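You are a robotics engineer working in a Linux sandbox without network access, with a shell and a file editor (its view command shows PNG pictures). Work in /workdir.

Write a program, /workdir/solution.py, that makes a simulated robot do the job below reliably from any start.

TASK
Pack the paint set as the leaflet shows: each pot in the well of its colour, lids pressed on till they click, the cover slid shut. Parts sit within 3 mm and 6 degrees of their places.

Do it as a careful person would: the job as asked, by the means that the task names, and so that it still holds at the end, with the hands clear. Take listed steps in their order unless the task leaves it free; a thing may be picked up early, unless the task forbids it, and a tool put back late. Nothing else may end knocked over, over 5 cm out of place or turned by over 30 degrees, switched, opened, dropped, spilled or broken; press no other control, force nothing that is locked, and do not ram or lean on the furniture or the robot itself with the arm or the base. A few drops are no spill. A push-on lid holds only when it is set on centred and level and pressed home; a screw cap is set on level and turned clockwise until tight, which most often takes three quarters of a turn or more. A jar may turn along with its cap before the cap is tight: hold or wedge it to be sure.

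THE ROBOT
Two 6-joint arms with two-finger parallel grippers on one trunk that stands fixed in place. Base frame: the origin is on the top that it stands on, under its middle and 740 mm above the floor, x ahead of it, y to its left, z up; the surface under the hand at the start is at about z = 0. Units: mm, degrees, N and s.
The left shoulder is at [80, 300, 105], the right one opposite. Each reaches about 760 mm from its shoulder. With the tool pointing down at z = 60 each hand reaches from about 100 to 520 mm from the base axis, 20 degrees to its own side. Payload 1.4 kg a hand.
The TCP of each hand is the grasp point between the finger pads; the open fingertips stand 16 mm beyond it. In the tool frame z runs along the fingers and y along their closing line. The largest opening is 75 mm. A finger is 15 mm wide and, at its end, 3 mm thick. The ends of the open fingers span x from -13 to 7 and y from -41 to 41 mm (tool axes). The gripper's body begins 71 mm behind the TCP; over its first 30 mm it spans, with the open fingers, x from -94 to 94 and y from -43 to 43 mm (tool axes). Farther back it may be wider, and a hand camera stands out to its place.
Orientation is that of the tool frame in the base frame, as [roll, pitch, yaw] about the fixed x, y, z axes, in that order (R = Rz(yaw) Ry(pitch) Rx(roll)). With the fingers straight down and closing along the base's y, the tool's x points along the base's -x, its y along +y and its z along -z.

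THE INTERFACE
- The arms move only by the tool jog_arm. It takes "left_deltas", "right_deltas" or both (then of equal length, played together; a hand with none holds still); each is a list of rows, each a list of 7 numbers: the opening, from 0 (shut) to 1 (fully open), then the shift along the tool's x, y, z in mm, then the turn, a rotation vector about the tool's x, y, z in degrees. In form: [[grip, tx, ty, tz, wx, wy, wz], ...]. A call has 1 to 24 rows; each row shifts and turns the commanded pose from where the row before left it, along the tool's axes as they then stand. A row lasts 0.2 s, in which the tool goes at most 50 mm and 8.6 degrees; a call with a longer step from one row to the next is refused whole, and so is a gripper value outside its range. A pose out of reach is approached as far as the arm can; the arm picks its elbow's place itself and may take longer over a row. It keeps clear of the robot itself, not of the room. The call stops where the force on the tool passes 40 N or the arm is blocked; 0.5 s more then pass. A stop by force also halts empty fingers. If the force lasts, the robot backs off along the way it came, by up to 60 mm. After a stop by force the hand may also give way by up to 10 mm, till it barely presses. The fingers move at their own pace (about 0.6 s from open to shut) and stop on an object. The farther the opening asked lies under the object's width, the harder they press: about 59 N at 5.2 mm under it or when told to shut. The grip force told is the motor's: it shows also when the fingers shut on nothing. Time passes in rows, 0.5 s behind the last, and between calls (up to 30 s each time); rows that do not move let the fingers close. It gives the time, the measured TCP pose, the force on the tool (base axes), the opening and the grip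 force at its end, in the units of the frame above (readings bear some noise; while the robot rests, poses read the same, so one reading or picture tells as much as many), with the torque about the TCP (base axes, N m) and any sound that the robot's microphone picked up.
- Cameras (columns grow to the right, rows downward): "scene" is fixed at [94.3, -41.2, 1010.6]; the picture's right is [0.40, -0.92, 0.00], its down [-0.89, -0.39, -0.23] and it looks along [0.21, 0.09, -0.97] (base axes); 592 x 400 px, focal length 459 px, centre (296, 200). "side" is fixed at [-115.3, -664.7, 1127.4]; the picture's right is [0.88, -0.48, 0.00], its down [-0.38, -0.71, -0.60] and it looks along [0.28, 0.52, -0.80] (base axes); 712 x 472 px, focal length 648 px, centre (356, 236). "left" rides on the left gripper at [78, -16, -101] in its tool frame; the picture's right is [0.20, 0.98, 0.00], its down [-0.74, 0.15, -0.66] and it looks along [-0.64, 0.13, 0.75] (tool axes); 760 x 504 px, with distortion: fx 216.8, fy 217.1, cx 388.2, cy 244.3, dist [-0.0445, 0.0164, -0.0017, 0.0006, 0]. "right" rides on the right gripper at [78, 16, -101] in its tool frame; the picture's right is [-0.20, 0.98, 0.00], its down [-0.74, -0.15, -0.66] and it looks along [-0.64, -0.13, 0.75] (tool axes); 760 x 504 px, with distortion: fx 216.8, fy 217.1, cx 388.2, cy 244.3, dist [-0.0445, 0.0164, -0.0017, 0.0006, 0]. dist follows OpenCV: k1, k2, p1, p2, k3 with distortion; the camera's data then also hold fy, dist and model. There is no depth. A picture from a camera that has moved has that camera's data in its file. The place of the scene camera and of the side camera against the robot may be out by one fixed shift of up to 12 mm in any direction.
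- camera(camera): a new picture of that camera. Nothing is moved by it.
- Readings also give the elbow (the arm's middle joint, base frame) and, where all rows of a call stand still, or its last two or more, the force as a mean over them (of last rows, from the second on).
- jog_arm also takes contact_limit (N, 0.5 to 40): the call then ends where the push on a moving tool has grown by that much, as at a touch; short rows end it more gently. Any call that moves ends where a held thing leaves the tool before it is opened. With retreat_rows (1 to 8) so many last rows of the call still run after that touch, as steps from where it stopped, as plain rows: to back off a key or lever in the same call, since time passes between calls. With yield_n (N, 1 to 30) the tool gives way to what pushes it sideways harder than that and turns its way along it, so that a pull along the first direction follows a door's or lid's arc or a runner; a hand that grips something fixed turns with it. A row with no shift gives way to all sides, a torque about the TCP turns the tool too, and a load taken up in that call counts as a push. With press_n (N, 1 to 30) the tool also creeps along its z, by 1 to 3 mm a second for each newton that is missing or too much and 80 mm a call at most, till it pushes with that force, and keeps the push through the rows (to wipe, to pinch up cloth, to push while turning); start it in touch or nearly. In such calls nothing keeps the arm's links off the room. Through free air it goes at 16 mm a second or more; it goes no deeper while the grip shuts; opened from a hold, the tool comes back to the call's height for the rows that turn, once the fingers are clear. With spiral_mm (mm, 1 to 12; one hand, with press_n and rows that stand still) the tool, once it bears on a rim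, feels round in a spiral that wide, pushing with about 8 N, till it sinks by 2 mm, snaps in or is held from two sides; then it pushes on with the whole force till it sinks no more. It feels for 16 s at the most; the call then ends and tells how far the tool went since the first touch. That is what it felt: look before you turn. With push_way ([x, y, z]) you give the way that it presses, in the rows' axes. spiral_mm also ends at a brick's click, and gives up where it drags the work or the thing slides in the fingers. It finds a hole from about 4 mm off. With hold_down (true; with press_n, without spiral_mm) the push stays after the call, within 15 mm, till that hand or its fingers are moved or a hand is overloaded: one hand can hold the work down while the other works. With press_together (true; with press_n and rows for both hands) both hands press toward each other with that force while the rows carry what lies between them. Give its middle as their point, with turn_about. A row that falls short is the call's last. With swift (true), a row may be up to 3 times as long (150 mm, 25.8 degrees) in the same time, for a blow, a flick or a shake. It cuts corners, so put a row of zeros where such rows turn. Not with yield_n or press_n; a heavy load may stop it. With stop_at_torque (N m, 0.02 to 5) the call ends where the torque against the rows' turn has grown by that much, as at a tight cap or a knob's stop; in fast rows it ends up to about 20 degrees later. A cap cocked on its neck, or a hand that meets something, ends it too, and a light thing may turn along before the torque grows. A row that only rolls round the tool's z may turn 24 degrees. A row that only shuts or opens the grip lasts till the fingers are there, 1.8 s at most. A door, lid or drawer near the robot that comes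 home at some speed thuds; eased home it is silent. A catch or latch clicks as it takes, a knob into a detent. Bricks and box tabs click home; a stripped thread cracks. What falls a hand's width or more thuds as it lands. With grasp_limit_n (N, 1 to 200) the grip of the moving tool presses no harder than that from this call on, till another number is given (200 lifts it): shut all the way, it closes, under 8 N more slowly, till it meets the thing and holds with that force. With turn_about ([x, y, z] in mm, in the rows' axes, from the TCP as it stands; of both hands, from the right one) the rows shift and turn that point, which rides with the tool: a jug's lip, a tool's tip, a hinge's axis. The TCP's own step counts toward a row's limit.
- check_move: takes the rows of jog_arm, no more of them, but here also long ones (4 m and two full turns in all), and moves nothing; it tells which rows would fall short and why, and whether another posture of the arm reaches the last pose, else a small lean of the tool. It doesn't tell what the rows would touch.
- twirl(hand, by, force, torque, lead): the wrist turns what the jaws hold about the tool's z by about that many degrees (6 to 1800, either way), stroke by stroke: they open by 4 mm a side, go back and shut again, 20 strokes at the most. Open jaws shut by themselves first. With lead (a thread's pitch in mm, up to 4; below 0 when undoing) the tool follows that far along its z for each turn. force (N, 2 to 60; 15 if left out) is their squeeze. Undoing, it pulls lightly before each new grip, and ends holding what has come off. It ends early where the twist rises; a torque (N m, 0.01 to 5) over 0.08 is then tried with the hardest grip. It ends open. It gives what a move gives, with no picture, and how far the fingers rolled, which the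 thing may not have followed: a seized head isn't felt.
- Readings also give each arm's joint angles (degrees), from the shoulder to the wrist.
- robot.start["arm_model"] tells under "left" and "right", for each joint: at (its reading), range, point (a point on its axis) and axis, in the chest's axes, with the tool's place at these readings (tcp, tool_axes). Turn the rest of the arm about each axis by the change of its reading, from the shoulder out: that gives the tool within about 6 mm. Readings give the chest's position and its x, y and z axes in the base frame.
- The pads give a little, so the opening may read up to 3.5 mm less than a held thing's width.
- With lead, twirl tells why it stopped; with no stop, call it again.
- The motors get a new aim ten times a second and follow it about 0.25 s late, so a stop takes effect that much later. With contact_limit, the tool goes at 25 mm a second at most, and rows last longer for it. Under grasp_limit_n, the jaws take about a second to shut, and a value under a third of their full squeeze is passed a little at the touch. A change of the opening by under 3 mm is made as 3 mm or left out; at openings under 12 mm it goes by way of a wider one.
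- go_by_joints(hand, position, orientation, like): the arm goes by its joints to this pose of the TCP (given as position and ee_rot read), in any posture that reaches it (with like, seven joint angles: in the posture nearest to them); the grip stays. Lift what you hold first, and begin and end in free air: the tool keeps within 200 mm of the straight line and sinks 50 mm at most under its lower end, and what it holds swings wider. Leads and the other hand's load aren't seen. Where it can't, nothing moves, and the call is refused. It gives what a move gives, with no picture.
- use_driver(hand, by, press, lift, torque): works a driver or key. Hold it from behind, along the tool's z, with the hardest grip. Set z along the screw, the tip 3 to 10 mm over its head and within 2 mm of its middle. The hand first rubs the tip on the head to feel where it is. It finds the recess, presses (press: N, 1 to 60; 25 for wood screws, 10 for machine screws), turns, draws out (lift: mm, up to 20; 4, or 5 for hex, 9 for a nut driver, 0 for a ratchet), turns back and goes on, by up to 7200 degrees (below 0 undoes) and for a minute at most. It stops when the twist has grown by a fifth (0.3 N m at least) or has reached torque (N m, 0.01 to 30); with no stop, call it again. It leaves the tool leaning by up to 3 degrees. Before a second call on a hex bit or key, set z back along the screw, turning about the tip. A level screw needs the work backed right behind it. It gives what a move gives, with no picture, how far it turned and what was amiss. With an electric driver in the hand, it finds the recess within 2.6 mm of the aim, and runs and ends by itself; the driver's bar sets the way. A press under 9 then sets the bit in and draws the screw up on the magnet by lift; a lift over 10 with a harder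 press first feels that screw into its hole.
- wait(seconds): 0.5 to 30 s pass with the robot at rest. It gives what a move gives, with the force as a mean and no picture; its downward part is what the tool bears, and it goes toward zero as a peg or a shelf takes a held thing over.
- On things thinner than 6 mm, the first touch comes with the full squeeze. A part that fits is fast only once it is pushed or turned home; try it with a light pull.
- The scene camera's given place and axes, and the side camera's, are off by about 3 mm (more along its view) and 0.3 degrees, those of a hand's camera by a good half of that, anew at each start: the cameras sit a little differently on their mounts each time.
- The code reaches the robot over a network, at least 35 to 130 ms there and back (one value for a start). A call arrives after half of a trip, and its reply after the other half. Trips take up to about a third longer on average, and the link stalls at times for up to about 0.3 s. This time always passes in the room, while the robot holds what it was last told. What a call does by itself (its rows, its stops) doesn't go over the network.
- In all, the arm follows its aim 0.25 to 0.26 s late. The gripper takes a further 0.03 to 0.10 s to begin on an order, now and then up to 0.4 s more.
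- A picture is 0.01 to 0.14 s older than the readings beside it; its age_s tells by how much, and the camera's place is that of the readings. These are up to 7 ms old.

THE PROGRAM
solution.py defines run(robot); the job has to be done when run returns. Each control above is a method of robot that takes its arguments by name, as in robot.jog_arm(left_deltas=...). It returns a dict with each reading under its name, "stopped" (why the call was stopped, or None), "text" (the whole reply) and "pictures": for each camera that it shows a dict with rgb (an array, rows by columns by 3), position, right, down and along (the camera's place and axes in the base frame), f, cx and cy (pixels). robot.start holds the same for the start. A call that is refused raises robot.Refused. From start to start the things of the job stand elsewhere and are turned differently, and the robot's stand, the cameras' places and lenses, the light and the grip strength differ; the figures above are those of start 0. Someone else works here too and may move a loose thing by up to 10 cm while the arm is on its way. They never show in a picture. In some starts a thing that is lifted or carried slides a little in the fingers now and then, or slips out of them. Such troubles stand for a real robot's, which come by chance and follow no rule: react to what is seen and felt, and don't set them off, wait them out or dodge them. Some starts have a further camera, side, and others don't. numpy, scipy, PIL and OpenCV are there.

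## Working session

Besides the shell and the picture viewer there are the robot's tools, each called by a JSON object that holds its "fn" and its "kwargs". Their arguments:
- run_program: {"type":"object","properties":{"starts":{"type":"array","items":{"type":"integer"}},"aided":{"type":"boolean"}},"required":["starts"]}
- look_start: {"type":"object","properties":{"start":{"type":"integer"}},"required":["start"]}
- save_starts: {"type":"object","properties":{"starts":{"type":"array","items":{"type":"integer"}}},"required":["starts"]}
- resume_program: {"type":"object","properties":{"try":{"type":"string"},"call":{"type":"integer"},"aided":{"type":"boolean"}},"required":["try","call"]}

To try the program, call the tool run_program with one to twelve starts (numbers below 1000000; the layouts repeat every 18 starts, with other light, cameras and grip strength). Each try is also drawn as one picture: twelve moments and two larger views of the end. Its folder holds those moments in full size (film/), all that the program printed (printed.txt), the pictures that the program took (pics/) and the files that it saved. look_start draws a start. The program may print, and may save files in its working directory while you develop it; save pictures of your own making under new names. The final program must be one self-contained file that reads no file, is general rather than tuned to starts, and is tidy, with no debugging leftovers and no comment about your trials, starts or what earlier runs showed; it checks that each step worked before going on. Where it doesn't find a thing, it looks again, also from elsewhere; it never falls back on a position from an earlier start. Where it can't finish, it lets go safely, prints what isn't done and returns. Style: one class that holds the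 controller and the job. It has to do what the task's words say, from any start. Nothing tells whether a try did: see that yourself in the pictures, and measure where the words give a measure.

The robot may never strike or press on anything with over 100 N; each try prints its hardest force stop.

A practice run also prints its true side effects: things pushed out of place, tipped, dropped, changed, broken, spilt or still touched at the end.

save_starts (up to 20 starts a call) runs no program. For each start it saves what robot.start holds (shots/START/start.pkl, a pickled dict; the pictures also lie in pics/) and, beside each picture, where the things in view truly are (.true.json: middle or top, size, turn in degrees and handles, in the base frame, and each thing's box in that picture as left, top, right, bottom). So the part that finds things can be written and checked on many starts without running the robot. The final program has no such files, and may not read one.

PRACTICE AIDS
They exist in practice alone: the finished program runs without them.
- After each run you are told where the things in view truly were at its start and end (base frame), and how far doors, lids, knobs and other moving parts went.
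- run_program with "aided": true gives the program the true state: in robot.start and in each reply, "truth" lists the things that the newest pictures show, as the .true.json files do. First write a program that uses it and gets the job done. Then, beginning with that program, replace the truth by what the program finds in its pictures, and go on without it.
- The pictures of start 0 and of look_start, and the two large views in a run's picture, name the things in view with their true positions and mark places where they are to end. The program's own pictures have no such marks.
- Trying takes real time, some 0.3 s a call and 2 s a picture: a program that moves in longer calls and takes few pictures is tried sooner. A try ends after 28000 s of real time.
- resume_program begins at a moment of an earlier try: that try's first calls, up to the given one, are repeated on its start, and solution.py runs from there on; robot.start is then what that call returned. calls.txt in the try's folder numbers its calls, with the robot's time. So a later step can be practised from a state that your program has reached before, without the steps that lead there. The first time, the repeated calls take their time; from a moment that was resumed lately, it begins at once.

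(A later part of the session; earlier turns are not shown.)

```bash
cd /workdir; sed -n 420,800p src/p4_robot.py
```

```text
    def case_merits(self, part, pose, solids, holds):
        """Merits of bringing a part home in the case at a pose, for each arm, way and hold."""
        tools = levelled(pose) @ part.ways[:, None] @ holds[:, None]
        loads = tools[:, :, :1] @ inv(holds)[:, None]
        return np.array([self.merits(arm, part, tools, loads, part.widths[0] + 7, solids) for arm in self.arms])

    def best_plan(self, thing, takes, puts):
        """Chooses the arm and the hold from their merits at both ends, and shuns those that have failed."""
        values = np.minimum(takes.max(1), puts.max(1)) * thing.liking
        for arm, row in zip(self.arms, values):
            row *= 1 if arm is self.working else 0.9
            for failed in self.failures:
                if failed.arm is arm and failed.thing is thing:
                    row *= np.interp(np.abs(np.arange(len(row)) - failed.hold), (0, 2), (0.6, 1))
        side, hold = np.unravel_index(values.argmax(), values.shape)
        return Record(thing=thing, value=values.max(), arm=self.arms[side], hold=hold, goal=None,
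                      stance=takes[side, :, hold].argmax(), way=puts[side, :, hold].argmax())

    def free_places(self, thing, centre, movable=()):
        """Poses on the table with room for a thing: first those near centre, with few of the movable things in the way."""
        step = 25 if thing is self.case else 35
        poses = at(*grid(range(60, 500, step), range(-750, 450, step), [0], range(0, thing.shape.period or 1, 15)).T)
        crowded = lambda blocks: clearance(apply(poses, footprint(thing.shape)), blocks, 25).min(1) < 18
        poses = poses[~crowded(self.taken_room(thing, *movable))]
        cost = gap(poses, centre) + np.abs(wrap(yaw_of(poses) - yaw_of(centre))) * (thing is self.case)
        return poses[np.argsort(cost + sum(150 * crowded([block_of(t.shape, t.pose)]) for t in movable))]

    def plan_shift(self, thing, places, use):
        """A plan to set a thing down at one of some places; use rates a place, and may stop at a given lower bound."""
        takes = self.table_merits(thing, levelled(thing.pose))
        best, most = self.best_plan(thing, takes, 0 * takes), self.best_plan(thing, takes, takes).value
        for pose in places:
            if best.value >= 0.85 * min(0.75, most):
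                break
            plan = self.best_plan(thing, takes, self.table_merits(thing, pose))
            if plan.value > best.value:
                plan.value, plan.goal = min(plan.value, use(pose, best.value)), stances(thing, pose)[plan.way]
                best = max(best, plan, key=lambda entry: entry.value)
        return best

    def plan_part(self, part):
        """A plan to bring a part home, or else to a place from where that can be done."""
        puts = self.case_merits(part, self.case.pose, self.obstacles(part), part.holds)
        direct = lambda pose: self.best_plan(part, self.table_merits(part, pose), puts)
        plan = direct(levelled(self.place_of(part), part.seat[2, 3] if part.holder else 0))
        if plan.value < TIGHT and part.kind != "divider" and puts.max() > 1.5 * plan.value:
            relay = self.plan_shift(part, self.free_places(part, (part.pose + self.case.pose) / 2)[:1000], lambda pose, _: direct(pose).value)
            return relay if relay.value > 1.5 * plan.value else plan
        return plan

    def plan_case(self, parts):
        """If some of the parts cannot be brought home: a plan to move the case, or a thing that is in its way."""
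        loose = [part for part in self.standing() if not part.holder and part.kind not in ("case", "rack")]
        fixed, order = self.obstacles(self.case, *loose), list(parts)
        takes = {part.name: self.table_merits(part, self.place_of(part)) for part in parts if part.holder}

        def use(pose, bound):
            least, solids = 1.0, fixed + moved(pose, self.case.shape.solids)
            for part in order:
                puts = self.case_merits(part, pose, solids, part.holds)
                least = min(least, self.best_plan(part, takes.get(part.name, puts), puts).value)
                if least <= bound:
                    order.sort(key=lambda other: other is not part)
                    break
            return least

        now = use(levelled(self.case.pose), 0.0)
        if now >= TIGHT:
            return None
        movable = [part for part in loose if part.kind in ("pot", "lid", "brush")]
        plan = self.plan_shift(self.case, self.free_places(self.case, self.case.pose, movable)[:1000], use)
        if plan.value <= 1.5 * now:
            return None
        apart = lambda t, pose: clearance(apply(plan.goal, footprint(self.case.shape)), [block_of(t.shape, pose)]).min()
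        for thing in movable:
            if apart(thing, thing.pose) < 17:
                return self.plan_shift(thing, self.free_places(thing, thing.pose), lambda pose, _: apart(thing, pose) > 35)
        return plan

    # ------------------------------------------------------------ handling

    def pick(self, plan):
        """Takes a thing up; gives False if it turns out to stand elsewhere than the plan supposed."""
        arm, thing = plan.arm, plan.thing
        hold, measured = thing.holds[plan.hold] @ thing.asides[plan.hold], thing.holder or thing
        if thing.holder:
            thing.seat = stances(thing, thing.seat)[plan.stance]
        else:
            thing.pose = stances(thing, levelled(thing.pose))[plan.stance]
        arm.width, heading = thing.openings[plan.hold], yaw_of(self.place_of(thing))
        self.travel(arm, hover(self.place_of(thing) @ hold, CRUISE))
        if self.measure(self.look(arm), measured, 10) > 16:
            return False
        if not thing.holder:
            thing.pose = min(stances(thing, thing.pose), key=lambda pose: abs(wrap(yaw_of(pose) - heading)))
        self.glide(arm, hover(self.place_of(thing) @ hold, 12))
        before = self.place_of(thing)
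        if not self.seek(self.look(arm), measured, 2.5) or gap(self.place_of(thing), before) > 7:
            self.glide(arm, hover(self.tool(arm), CRUISE - 12))
            return False
        self.glide(arm, self.place_of(thing) @ hold, pace=6, touching=True)
        offset = inv(self.tool(arm)) @ self.place_of(thing) @ hold
        self.set_fingers(arm, 0, grasp_limit_n=thing.squeeze)
        arm.load, arm.hold, thing.holder, thing.pose = thing, plan.hold, None, self.place_of(thing)
        arm.in_hand = arm.taken = motion(six_of(offset) * (1, 0, 1, 0, 1, 0)) @ inv(thing.holds[plan.hold])
        self.check_hold(arm)
        self.glide(arm, hover(self.tool(arm), 12), hover(self.tool(arm), CRUISE), pace=18)
        self.check_hold(arm)
        self.watch_load(self.look(arm))
        return True

    def holds(self, arm):
        return bool(arm.load) and -4 < self.opening(arm) - arm.load.widths[arm.hold] < 3 and self.opening(arm) > 1.5

    def check_hold(self, arm):
        if not self.holds(arm):
            raise RuntimeError(f"the {arm.load.name} is not in the fingers")

    def watch_load(self, view, blockers=()):
        """Measures how the load sits in the fingers."""
        arm = view.arm
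        firm, slid = [fit_edges(view, self.shape(arm.load), view.tool @ arm.taken,
                                spread_at(arm.taken, spread_of(shift, 0.4, shift, 0.3, swing, 0.25)), blockers)
                      for shift, swing in ((0.6, 0.25), (3.0, 4.0))]
        fit = slid if slid.score > firm.score + 12 else firm
        arm.in_hand = inv(view.tool) @ fit.pose
        if fit is slid:
            arm.taken = arm.in_hand

    def watch(self, arm, error=3):
        """Measures the case and the load in one picture, and tells how far the case lay from where it was believed."""
        self.check_hold(arm)
        view = self.look(arm)
        shift = self.measure(view, self.case, error)
        self.watch_load(view, moved(self.case.pose, self.shape(self.case).solids))
        return shift

    def aim(self, arm, place):
        """The tool pose that has the load at a pose in the case."""
        return self.case.pose @ place @ inv(arm.in_hand)

    def miss(self, arm, place):
        """How the load stands against a pose in the case, in mm and degrees."""
        return six_of(inv(self.aim(arm, place) @ arm.in_hand) @ self.tool(arm) @ arm.in_hand)

    def bring(self, arm, *places, pace=15.0):
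        """Moves the load through poses in the case, in free air, and looks."""
        self.glide(arm, *self.aim(arm, np.array(places)), pace=pace)
        return self.watch(arm)

    def push(self, arm, *places, pace=4.0):
        """Aims the load at poses in the case; the soft arm turns what it cannot go into a light push."""
        self.glide(arm, *self.aim(arm, np.array(places)), pace=pace, touching=True)

    def wiggle(self, arm, place, along, across, twist):
        phase, size = np.arange(1, 25) * np.pi / 3, np.interp(np.arange(24), (0, 8, 14, 23), (0.3, 1, 1, 0))
        ways = at(along * size * np.cos(phase), across * size * np.sin(phase), 0, twist * size * np.sin(1.25 * phase + 1))
        self.follow(arm, self.aim(arm, place @ ways), touching=True)

    def is_home(self, arm, home):
        self.watch(arm)
        miss = np.abs(self.miss(arm, home))
        return miss[2] < 2.5 and miss[:2].max() < 3.5 and miss[3:5].max() < 4

    def release(self, arm):
        """Takes the push off the arm, lets go and draws back."""
        self.drive(arm, [self.angles(arm)])
        self.set_fingers(arm, max(12, self.opening(arm) + 8))
        thing, arm.load = arm.load, None
        thing.pose = self.tool(arm) @ arm.in_hand
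        rise = max(CRUISE - thing.pose[2, 3], 35)
        self.glide(arm, raised(self.tool(arm), rise) if gap(thing.pose, self.case.pose) < 90 and thing is not self.case
                   else hover(self.tool(arm), rise))

    def set_down(self, arm, goal):
        """Stands the load on the table."""
        thing, tool = arm.load, goal @ inv(arm.in_hand)
        self.travel(arm, hover(tool, CRUISE))
        self.check_hold(arm)
        self.glide(arm, hover(tool, 12), touching=True)
        self.glide(arm, raised(tool, -7), pace=4, touching=True)
        self.release(arm)
        thing.pose = levelled(thing.pose)

    # ------------------------------------------------------------ the steps

    def approach(self, arm):
        """Carries the load over its home, and gives the way in."""
        way, shift = 0, np.inf
        for _ in range(5):
            merits = self.case_merits(arm.load, self.case.pose, self.obstacles(), inv(arm.in_hand)[None])[arm.side, :, 0]
            if shift < 20 and merits[way] > 0.6 * merits.max():
                return arm.load.ways[way]
            if merits.max() <= 0:
                break
            way = merits.argmax()
            self.travel(arm, self.aim(arm, arm.load.ways[way, 0]))
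            shift = self.watch(arm, 8)
        raise RuntimeError(f"the {arm.load.name} cannot be brought over its place")

    def fit_divider(self, arm, way):
        """Feels for the slots with a light push, and presses the divider down once both its ends are in."""
        _, askew, straight, home = way
        self.bring(arm, raised(askew, 20), askew, straight, pace=10)
        for _ in range(4):
            self.push(arm, raised(home, 23), raised(home, 14))
            for size in (3, 5, 8, 0):
                self.watch(arm)
                higher_end = apply(motion(self.miss(arm, home)), [arm.load.shape.low, arm.load.shape.high * (1, 1, 0)])[:, 2].max()
                if higher_end < 17:
                    self.push(arm, raised(home, -4), pace=5)
                    if self.miss(arm, home)[2] > 1:
                        self.wiggle(arm, raised(home, -4), 3, 3, 0)
                    if self.is_home(arm, home):
                        return True
                    break
                if size:
                    self.wiggle(arm, raised(home, 13.5), 0, size, 0.3 * size)
            self.push(arm, raised(home, self.miss(arm, home)[2] + 3), straight, pace=6)
            self.watch(arm, 8)
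        return False

    def lay_in(self, arm, way):
        """Lowers a pot or the brush into its place."""
        _, near, home = way
        for _ in range(4):
            self.bring(arm, near)
            self.push(arm, raised(home, -3))
            for size in (3, 4.5):
                if arm.load.kind == "pot" and self.miss(arm, home)[2] > 2.2:
                    self.wiggle(arm, raised(home, -2), size, size, 0)
            if self.is_home(arm, home):
                return True
        return False

    def press_lid(self, arm, way):
        """Hooks the tilted lid's low edge behind the pot's neck, lays it level and presses till it clicks."""
        _, tilted, home = way
        tilt = six_of(inv(home) @ tilted)[4]
        hook = [home @ at(x * np.sign(tilt), 0, z) @ turn(1, share * tilt)
                for x, z, share in ((3.5, 19, 1), (3.5, 9.2, 1), (-4, 8.2, 1), (-3, 3, 0.6), (0, -2, 0))]
        self.clicked = False
        for _ in range(7):
            self.bring(arm, hook[0])
            if abs(self.miss(arm, home)[1]) > 1.6:
                self.bring(arm, raised(hook[0], -2))
            self.push(arm, *hook[1:])
            if self.miss(arm, home)[2] < 3.5:
                for depth in (12, 20, 28, 36, 45):
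                    if not self.clicked:
                        self.push(arm, raised(home, -depth), pace=10)
            if self.clicked:
                return True
            self.push(arm, raised(home, 22), pace=8)
        return False

    def slide_cover(self, arm, way):
        """Lays the cover's nose on the open end of the case and pushes it along the grooves."""
        home = way[-1]
        out = lambda x, z, dip=0.0: home @ at(x, 0, z) @ turn(1, -dip)
        self.bring(arm, out(SLIDE, 9, 1))
        self.push(arm, out(SLIDE, 0, 1))
        self.watch(arm)
        for x, dip in ((145, 0.5), (110, 0), (60, 0), (20, 0), (-5, 0), (-8, 0), (-10, 0), (-12, 0)):
            self.push(arm, out(x, 0.2, dip), pace=6)
            view = self.look(arm)
            if self.seek(view, self.case, 8):
                self.watch_load(view, moved(self.case.pose, self.shape(self.case).solids))
                if self.miss(arm, home)[0] < 1.5 and x < -5:
                    return True
                if self.miss(arm, home)[0] > x + 20:
                    break
        self.push(arm, out(SLIDE + 15, 0.4), pace=8)
        return False

    def insert(self, arm):
        part, way = arm.load, self.approach(arm)
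        step = {"divider": self.fit_divider, "lid": self.press_lid, "cover": self.slide_cover}.get(part.kind, self.lay_in)
        if not step(arm, way):
            raise RuntimeError(f"the {part.name} does not go into its place")
        part.holder, part.seat = self.case, way[-1]
        self.release(arm)

    def carry_out(self, plan):
        """Picks a thing up and brings it to the plan's goal on the table, or else home."""
        if plan.value <= 0:
            self.lost = True
            raise RuntimeError(f"no arm can bring the {plan.thing.name} to its place")
        ready = plan.arm.calibrated
        self.engage(plan.arm)
        self.failures.append(plan)
        if ready and self.pick(plan):
            if plan.goal is None:
                self.insert(plan.arm)
            else:
                self.set_down(plan.arm, plan.goal)
        self.failures.pop()

    def recover(self):
        """Gets the working arm clear after a step has failed, and leaves what it holds on the table."""
        arm = self.working
        if arm is None:
            return
        if arm.load and not self.holds(arm):
            arm.load, self.lost = None, True
        self.glide(arm, raised(self.tool(arm), np.clip(100 - self.tool(arm)[2, 3], 5, 70)), pace=8, touching=True)
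        self.settle(arm)
        if arm.load:
            thing = arm.load
            for pose in self.free_places(thing, self.tool(arm)):
                merits = self.table_merits(thing, pose)[arm.side, :, arm.hold]
                if merits.max() > 0.5:
                    return self.set_down(arm, stances(thing, pose)[merits.argmax()])

    def pack(self, part):
        """Brings one part home, trying again after each mishap."""
        self.failures, mishaps, troubled = [], 0, False
        for _ in range(16):
            try:
                if troubled:
                    self.recover()
                    troubled = False
                if mishaps > 4:
                    break
                if self.lost:
                    self.survey()
                    self.lost = False
                if self.place_of(part) is None or self.case.pose is None:
                    self.lost = True
                    raise RuntimeError(f"the {part.name} or the case is nowhere to be seen")
                plan = self.plan_part(part)
                rest = [other for other in self.parts if other.holder is not self.case]
                if plan.value < TIGHT:
                    plan = self.plan_case(rest) or self.plan_case([p for p in rest if p.kind == part.kind]) or plan
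                elif part is self.parts[0]:
                    plan = self.plan_case(rest) or plan
                self.carry_out(plan)
            except RuntimeError as error:
                mishaps, troubled = mishaps + 1, True
                print(f"{part.name}: {error}")
            if part.holder is self.case:
                break
        return part.holder is self.case

    def prepare(self):
        """Finds the things, and learns how the cameras and the arm nearest to the case are off."""
        for arm in self.arms:
            self.settle(arm)
        self.survey()
        self.lost = False
        if self.case.pose is None or self.rack.pose is None:
            raise RuntimeError("the case or the rack is nowhere to be seen")
        self.engage(min(self.arms, key=lambda arm: np.linalg.norm(self.case.pose[:2, 3] - arm.links.base)))
        self.align_overview()

    def work(self):
        try:
            self.prepare()
            for part in self.parts:
                if not self.pack(part):
                    break
            if self.working:
                self.park(self.working)
        except (RuntimeError, self.robot.Refused) as error:
            print(error)
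        left = [part.name for part in self.parts if part.holder is not self.case]
        print("Not done: " + ", ".join(left) if left else "The paint set is packed.")


def run(robot):
    Packer(robot).work()
```

```bash
cd /workdir; cat src/p0_head.py src/p1_geom.py; cat w/dev3.py w/mk.sh w/ed.py w/sm.py w/show.py
```

```text
"""Packs the paint set: dividers, pots, brush, lids and cover, in the leaflet's order."""
from types import SimpleNamespace as Record

import cv2
import numpy as np
from scipy.ndimage import median_filter
from scipy.optimize import least_squares
from scipy.spatial import ConvexHull
from scipy.spatial.transform import Rotation


# ---------------------------------------------------------------- rigid motions

def turn(axis, degrees):
    """Rotation about axis 0, 1 or 2 as a 4 x 4 pose; an array of angles gives an array of poses."""
    angle = np.radians(degrees)
    i, j = (axis + 1) % 3, (axis + 2) % 3
    pose = np.tile(np.eye(4), np.shape(angle) + (1, 1))
    pose[..., i, i] = pose[..., j, j] = np.cos(angle)
    pose[..., j, i] = np.sin(angle)
    pose[..., i, j] = -np.sin(angle)
    return pose


def at(x=0.0, y=0.0, z=0.0, yaw=0.0):
    """Level pose, or poses, at a place."""
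    x, y, z, yaw = np.broadcast_arrays(x, y, z, yaw)
    pose = turn(2, yaw)
    pose[..., :3, 3] = np.stack([x, y, z], -1)
    return pose


def motion(six):
    """Pose, or poses, from a shift in mm and a rotation vector in degrees."""
    six = np.asarray(six, float)
    pose = at(six[..., 0], six[..., 1], six[..., 2])
    pose[..., :3, :3] = Rotation.from_rotvec(six[..., 3:], degrees=True).as_matrix()
    return pose


def six_of(pose):
    return np.concatenate([pose[..., :3, 3], Rotation.from_matrix(pose[..., :3, :3]).as_rotvec(degrees=True)], -1)


def inv(pose):
    return np.linalg.inv(pose)


def apply(pose, points):
    return np.asarray(points, float) @ np.swapaxes(pose[..., :3, :3], -1, -2) + pose[..., None, :3, 3]


def raised(pose, height):
    return at(z=height) @ pose


def spread_of(*sigmas):
    """Covariance of a pose from its uncertainty along and about three axes."""
    return np.diag(np.square(np.array(sigmas, float)))


def spread_at(pose, spread):
    """The same uncertainty, told for a frame that is fixed at pose in the first one."""
    rates = six_of(inv(pose) @ motion(np.eye(6) * 0.01) @ pose).T / 0.01
    return rates @ spread @ rates.T


def yaw_of(pose):
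    return np.degrees(np.arctan2(pose[..., 1, 0], pose[..., 0, 0]))


def tilt_of(pose):
    return np.degrees(np.arccos(np.clip(pose[..., 2, 2], -1, 1)))


def levelled(pose, z=0.0):
    return at(pose[0, 3], pose[1, 3], z, yaw_of(pose))


def gap(a, b):
    """Horizontal distance between poses."""
    return np.linalg.norm(a[..., :2, 3] - b[..., :2, 3], axis=-1)


def wrap(degrees):
    return (degrees + 180) % 360 - 180


def grid(*axes):
    return np.stack([g.ravel() for g in np.meshgrid(*axes, indexing="ij")], -1).astype(float)


# ---------------------------------------------------------------- arm kinematics

DOWN = np.diag([-1.0, 1.0, -1.0, 1.0])


def hold_at(x, y, z, heading, lean):
    """Tool pose that has its pads on a point; the camera looks along heading and the fingers lean that way."""
    return at(x, y, z, heading) @ DOWN @ turn(1, -np.asarray(lean, float)) @ at(z=-10)


def read_pose(reply, name):
    pose = at(*reply[name + "_position"])
    pose[:3, :3] = Rotation.from_euler("xyz", reply[name + "_ee_rot"], degrees=True).as_matrix()
    return pose


def arm_links(start, name):
    """Link lengths and joint ranges of an arm: a swivel, three hinges, a wrist swing and a roll."""
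    model, chest, used = start["arm_model"][name], np.array(start["chest position"]), [0, 1, 3, 4, 5, 6]
    points, axes = np.array(model["point"])[used] + chest, np.array(model["axis"])[used]
    tool = at(*(model["tcp"] + chest))
    tool[:3, :3] = Rotation.from_matrix(np.transpose(model["tool_axes"])).as_matrix()
    wrist = points[5] + axes[5] * ((points[4] - points[5]) @ axes[5])
    links = Record(base=points[0, :2], shoulder=(np.linalg.norm(points[1, :2] - points[0, :2]), points[1, 2]),
                   upper=np.linalg.norm(points[2] - points[1]), fore=np.linalg.norm(points[3] - points[2]),
                   drop=np.linalg.norm(wrist - points[3]), crank=apply(inv(tool), [wrist])[0])
    angles = joint_angles(links, tool)
    sense = np.sign([axes[0, 2], *axes[1:4, 1], axes[4, 0], axes[5, 2]])
    travel = np.array(model["range"])[used] - np.array(model["at"])[used, None]
    links.limits = np.sort(angles[:, None] + sense[:, None] * travel, axis=1)
    return links


def joint_frames(links, angles):
    """Poses of the shoulder, elbow, forearm's end, wrist and tool."""
    a = np.moveaxis(np.asarray(angles, float), -1, 0)
    shoulder = at(*links.base, 0, a[0]) @ at(links.shoulder[0], 0, links.shoulder[1]) @ turn(1, a[1])
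    elbow = shoulder @ at(links.upper) @ turn(1, a[2])
    end = elbow @ at(links.fore) @ turn(1, a[3])
    wrist = end @ at(z=-links.drop) @ turn(0, a[4])
    return shoulder, elbow, end, wrist, wrist @ turn(2, a[5]) @ DOWN @ at(*-links.crank)


def tool_pose(links, angles):
    return joint_frames(links, angles)[-1]


def joint_angles(links, pose):
    """Elbow-up joint angles in degrees for tool poses; NaN beyond the arm's length."""
    wrist = pose[..., :3, :3] @ links.crank + pose[..., :3, 3]
    dx, dy = wrist[..., 0] - links.base[0], wrist[..., 1] - links.base[1]
    swivel = np.arctan2(dy, dx)
    m = turn(2, -np.degrees(swivel)) @ pose @ DOWN
    pitch = np.arctan2(m[..., 0, 2], m[..., 2, 2])
    swing = np.arcsin(np.clip(-m[..., 1, 2], -1, 1))
    roll = np.arctan2(m[..., 1, 0], m[..., 1, 1])
    out = np.hypot(dx, dy) + links.drop * np.sin(pitch) - links.shoulder[0]
    up = wrist[..., 2] + links.drop * np.cos(pitch) - links.shoulder[1]
    cosine = (out ** 2 + up ** 2 - links.upper ** 2 - links.fore ** 2) / (2 * links.upper * links.fore)
    elbow = np.where(np.abs(cosine) < 1, np.arccos(np.clip(cosine, -1, 1)), np.nan)
    lift = -np.arctan2(up, out) - np.arctan2(links.fore * np.sin(elbow), links.upper + links.fore * np.cos(elbow))
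    return np.degrees(np.stack([swivel, lift, elbow, pitch - lift - elbow, swing, roll], -1))


def room(links, angles):
    """Degrees left to the nearest joint limit, with a stretched elbow counted as one; negative when out of reach."""
    left = np.minimum(angles - links.limits[:, 0], links.limits[:, 1] - angles).min(-1)
    return np.nan_to_num(np.minimum(left, 0.6 * (angles[..., 2] - 12)), nan=-99)


def body_gap(links, angles):
    """Roughly how far the hand stays from where the robot stops short of its own upper arm, base plate, pole and other arm."""
    shoulder, _, end, _, tool = joint_frames(links, angles)
    balls = np.array([(80, 20, -139, 20), (46, 13, -94, 17), (-9, 28, -13, 16), (-9, -28, -13, 16),
                      (-22, 43, -80, 28), (-22, -43, -80, 28), (-75, 0, -127, 62), (-46, 0, -247, 46)])
    centres = apply(tool, balls[:, :3] * (1, -np.sign(links.base[1]), 1))
    beside = apply(inv(shoulder), centres)
    x, y, z = np.moveaxis(centres, -1, 0)
    gaps = [np.linalg.norm(beside - np.clip(beside, 0, (links.upper, 0, 0)), axis=-1) - 50,
            np.max([np.abs(x - links.base[0]) - 40, np.abs(y - links.base[1]) - 100, z - 38], 0),
            np.hypot(x - 37 + 0.35 * z, y) - 29, np.maximum(np.hypot(x, y) - 51, z - 31),
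            np.hypot(x - links.base[0], y + links.base[1]) - 75]
    return np.minimum((np.min(gaps, 0) - balls[:, 3]).min(-1), gap(end, at(*links.base * (1, -1))) - 140)


def bearing(links, pose):
    """Direction in degrees from an arm's base to a pose."""
    return np.degrees(np.arctan2(pose[..., 1, 3] - links.base[1], pose[..., 0, 3] - links.base[0]))


def arc(links, start, goal, share, height, dip):
    """Tool poses on a way round the arm's base that rises by height and draws in by dip; a level load stays level."""
    ends = np.array([start, goal])
    swivel = bearing(links, ends)
    heading = np.degrees(np.arctan2(-ends[:, 0, 1], ends[:, 1, 1]))
    rest = inv(at(*ends[:, :3, 3].T, heading)) @ ends
    values = np.column_stack([swivel, np.linalg.norm(ends[:, :2, 3] - links.base, axis=1), ends[:, 2, 3],
                              wrap(heading - swivel)])
    swivel, radius, z, heading = (values[0] + np.outer(share, values[1] - values[0])).T
    bulge = np.minimum(1, 1.6 * np.sin(np.pi * share))
    radius = radius - bulge * np.clip(radius - 190, 0, dip)
    poses = at(*links.base, 0, swivel) @ at(radius, 0, z + bulge * height, heading)
    return poses @ rest[0] @ motion(np.outer(share, six_of(inv(rest[0]) @ rest[1])))


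def sag(angles):
    """Degrees by which the links bend under their weight, unseen by the motors."""
    lift, fore, pitch = np.moveaxis(np.radians(np.cumsum(angles[..., 1:4], -1)), -1, 0)
    zero = np.zeros_like(lift)
    return np.stack([zero, np.cos(lift) + 0.25 * np.cos(fore) - 0.3 * np.sin(pitch),
                     0.25 * np.cos(fore) - 0.3 * np.sin(pitch), -0.7 * np.sin(pitch), zero, zero], -1)
import pickle,traceback,time,zlib,base64
np.set_printoptions(suppress=True,precision=1,linewidth=200)
LOG=[];MOVES=[];STATES={};VIEWS=[];CUR=Record(n=0,quiet=False)
_fit_edges=fit_edges
def fit_edges(view,shape,pose,spread,blockers=(),start=None):
    f=_fit_edges(view,shape,pose,spread,blockers,start)
    LOG.append(dict(n=CUR.n,pose=view.pose,tool=getattr(view,'tool',None),w=getattr(view,'w',None),shape=shape,prior=pose,spread=spread,blockers=blockers,start=start,fit=f))
    return f
_print=print; OUT=open('dev.txt','w')
def say(*a): _print(CUR.n,*a,file=OUT,flush=True)
def print(*a): _print(CUR.n,*a); say('>>',*a)
class Tap:
    def __init__(s,r): s.r=r; s.start=r.start; s.Refused=r.Refused
    def __getattr__(s,k):
        def f(**kw):
            CUR.n+=1; r=getattr(s.r,k)(**kw)
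            odd=[l for l in r['text'].split('\n') if l and not l.startswith(('clock','left_','right_','chest','heard')) and 'joints allow' not in l and k!='camera']
            if r.get('stopped') or odd or r.get('heard'):
                say('  !!',k,r.get('stopped'),r.get('heard'),odd)
            if 'truth' in r and k=='camera': CUR.truth=r['truth']
            return r
        return f
def P3(p): return None if p is None else np.array([*p[:3,3],yaw_of(p)]).round().astype(int)
class Dev(Packer):
    def jog(s,arm,steps,**o):
        Packer.jog(s,arm,steps,**o); MOVES.append(dict(n=CUR.n,h=arm.name,cmd=arm.command,o=o,r={k:v for k,v in s.reply.items() if k not in('pictures','truth')}))
    def mark(s,tag):
        d={k:v for k,v in s.__dict__.items() if k!='robot'}; d['reply']={k:v for k,v in s.reply.items() if k not in('pictures','truth')}
        STATES[CUR.n]=zlib.compress(pickle.dumps(d)); say('# mark',tag)
    def look(s,arm):
        v=Packer.look(s,arm); v.w=s.opening(arm); VIEWS.append(dict(n=CUR.n,pose=v.pose,hiding=v.hiding,tool=v.tool,w=v.w)); return v
    def look_from_above(s):
        v=Packer.look_from_above(s); VIEWS.append(dict(n=CUR.n,pose=v.pose,hiding=v.hiding)); return v
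    def locate(s,views,thing,least):
        r=Packer.locate(s,views,thing,least); say('  locate',thing.name,len(views),least,P3(thing.pose)); return r
    def calibrate(s,arm):
        Packer.calibrate(s,arm); say('calibrated',arm.name,arm.offsets,arm.lens[:3,3],sum(x.arm is arm for x in s.sightings))
    def align_overview(s):
        Packer.align_overview(s); say('shift',s.scene_shift[:2,3])
    def spot(s,view,thing,error):
        b=thing.pose; n=len(LOG); f=Packer.spot(s,view,thing,error); g=max((l['fit'] for l in LOG[n:]),key=lambda f:f.score)
        if not f or thing is not s.case or np.abs(six_of(inv(b)@g.pose)).max()>3: say('  spot',thing.name,'OK' if f else 'FAIL',g.count,round(g.share,2),six_of(inv(b)@g.pose),'z',g.pose[2,3].round(1))
        return f
    def watch_load(s,view,blockers=()):
        b=view.arm.taken; Packer.watch_load(s,view,blockers); f,g=LOG[-2]['fit'],LOG[-1]['fit']
        s.lastload=(f.count,round(float(f.share),2),six_of(inv(b)@view.arm.in_hand),'slid %.0f'%(g.score-f.score),'w',s.opening(view.arm))
        if not len(blockers): say('  load',*s.lastload)
    def where(s,arm):
        w=arm.load.ways[:,-1]; m=[s.miss(arm,h) for h in w]; return min(m,key=lambda x:abs(x[5]))
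    def watch(s,arm,*a):
        n=len(LOG); p=Packer.watch(s,arm,*a); g=LOG[-3]['fit']; say('  watch',s.where(arm),'case',g.count,round(g.share,2),round(p,1),'| load',*s.lastload,'trim',arm.trim); return p
    def push(s,arm,*a,**k):
        Packer.push(s,arm,*a,**k); say('  push',s.where(arm),'F',s.reply[arm.name+'_force'])
    def wiggle(s,arm,*a):
        Packer.wiggle(s,arm,*a); say('  wiggle',a[1:],s.where(arm),'F',s.reply[arm.name+'_force'])
    def carry_out(s,p):
        say('==',p.thing.name,p.arm.name,'lean',LEANS[p.hold%len(LEANS)],'hold',p.hold//len(LEANS),'val %.2f'%p.value,'from',P3(s.place_of(p.thing)),'goal',P3(p.goal),'case',P3(s.case.pose))
        Packer.carry_out(s,p)
    def pack(s,part):
        if part.holder is s.case: return True
        s.mark(part.name); return Packer.pack(s,part)
    def prepare(s):
        if not s.resumed: Packer.prepare(s)
def run(robot):
    t0=time.time()
    if 'STATE' in globals():
        s=Dev.__new__(Dev); s.__dict__.update(pickle.loads(zlib.decompress(base64.b64decode(STATE[1])))); s.robot=Tap(robot); CUR.n=STATE[0]; s.resumed=True
        for a,b in zip(s.parts,paint_set()): a.__dict__.update({k:v for k,v in b.__dict__.items() if k not in('pose','holder','seat')})
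    else: s=Dev(Tap(robot)); s.resumed=False
    try: main(s)
    except Exception: print(traceback.format_exc())
    finally:
        pickle.dump(dict(log=LOG,moves=MOVES,states=STATES,views=VIEWS,sightings=s.sightings,arms=[(a.offsets,a.lens) for a in s.arms]),open('log.pkl','wb')); print('real %.0f'%(time.time()-t0))
def main(s): s.work()
#!/bin/sh
# mk.sh exp.py [run call]
cd /workdir; cat src/p[0-9]*.py w/dev3.py w/$1 > solution.py
if [ -n "$2" ]; then python - "$2" "$3" >> solution.py <<'P'
import sys,glob,pickle,base64
r=glob.glob('/workdir/runs/'+sys.argv[1]+'*')[0]; n=int(sys.argv[2])
print('STATE=(%d,%r)'%(n,base64.b64encode(pickle.load(open(r+'/log.pkl','rb'))['states'][n])))
P
fi
python -c "import ast;ast.parse(open('/workdir/solution.py').read())"
def sub(f,*pairs):
    f='/workdir/'+f; s=open(f).read()
    for a,b in zip(pairs[::2],pairs[1::2]):
        assert s.count(a)==1,(s.count(a),a); s=s.replace(a,b)
    open(f,'w').write(s)
def between(f,a,b,new):
    f='/workdir/'+f; s=open(f).read(); i=s.index(a); j=s.index(b,i) if b else len(s)
    open(f,'w').write(s[:i]+new+s[j:])
import sys,glob,re
# sm.py RUN kind : compact trace of the steps of one kind
run,kind=sys.argv[1:3]
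for f in sorted(glob.glob(f'/workdir/runs/{run}*/dev.txt')):
    out=[];on=False
    for l in open(f):
        if ' == ' in l:
            name=l.split(' == ')[1]; on=bool(re.match(kind,name))
            if on:
                m=re.search(r'(left|right) lean (\S+)',name); out.append('\n  %s %s %s%s:'%(l.split()[0],re.sub('lid of the | pot| divider','',name[:m.start()]).strip(),m[1][0].upper(),m[2]))
        elif on:
            m=re.search(r'(push|wiggle|watch)[^\[]*\[([^\]]*)\]',l)
            if m:
                v=[float(x) for x in m[2].split()]
                if m[1]=='watch' and v[2]>30: continue
                out.append({'push':'P','wiggle':'W','watch':'o'}[m[1]]+'(%.0f,%.0f,%.0f)'%tuple(x+0.001 for x in v[:3]))
            elif 'snap' in l: out.append('SNAP')
            elif '>>' in l: out.append('FAIL')
    print(f.split('/')[-2],''.join(out).replace('-0,','0,').replace('-0)','0)'))
from lib import *
# usage: show.py run n1,n2,.. [scale] [box]
def picof(run,n):
    ns=[int(l.split()[0]) for l in open(run+'/calls.txt') if l.strip().endswith('camera')]
    fs=sorted([f for f in glob.glob(run+'/pics/*.png') if '/000_' not in f],key=lambda f:int(f.split('/')[-1].split('_')[0]))
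    return pic(fs[ns.index(n)-len(ns)][:-4])
def getview(run,e):
    p=picof(run,e['n'])
    hand=moved(e['tool'],finger_shape(e['w']).solids+[box((-62,12),(-62,62),(-95,-55))]) if e['tool'] is not None else ()
    return view_of(p,e['pose'],hand),p
def rundir(r): return glob.glob(f'/workdir/runs/{r}*')[0] if '_' not in r else f'/workdir/runs/{r}'
if __name__=='__main__':
    run=rundir(sys.argv[1]); L=pickle.load(open(run+'/log.pkl','rb'))['log']; ims=[]
    s=float(sys.argv[3]) if len(sys.argv)>3 else 1.5; box_=eval(sys.argv[4]) if len(sys.argv)>4 else (170,0,590,340)
    for n in map(int,sys.argv[2].split(',')):
        es=[e for e in L if e['n']==n]
        if not es:
            p=picof(run,n); im=overlay(view_of(p,camera_pose(p)),[],s,box_,rgb=p['rgb'],gamma=.8)
        else:
            v,p=getview(run,es[0]); im=overlay(v,[(e['shape'],e['fit'].pose,e['blockers']) for e in es],s,box_,rgb=p['rgb'],gamma=.8)
        cv2.putText(im,str(n),(4,16),0,.6,(0,255,0),2); ims.append(im)
    montage(ims,'m.png',max(1,min(len(ims),int(1900/ims[0].shape[1]))),1,False)
```

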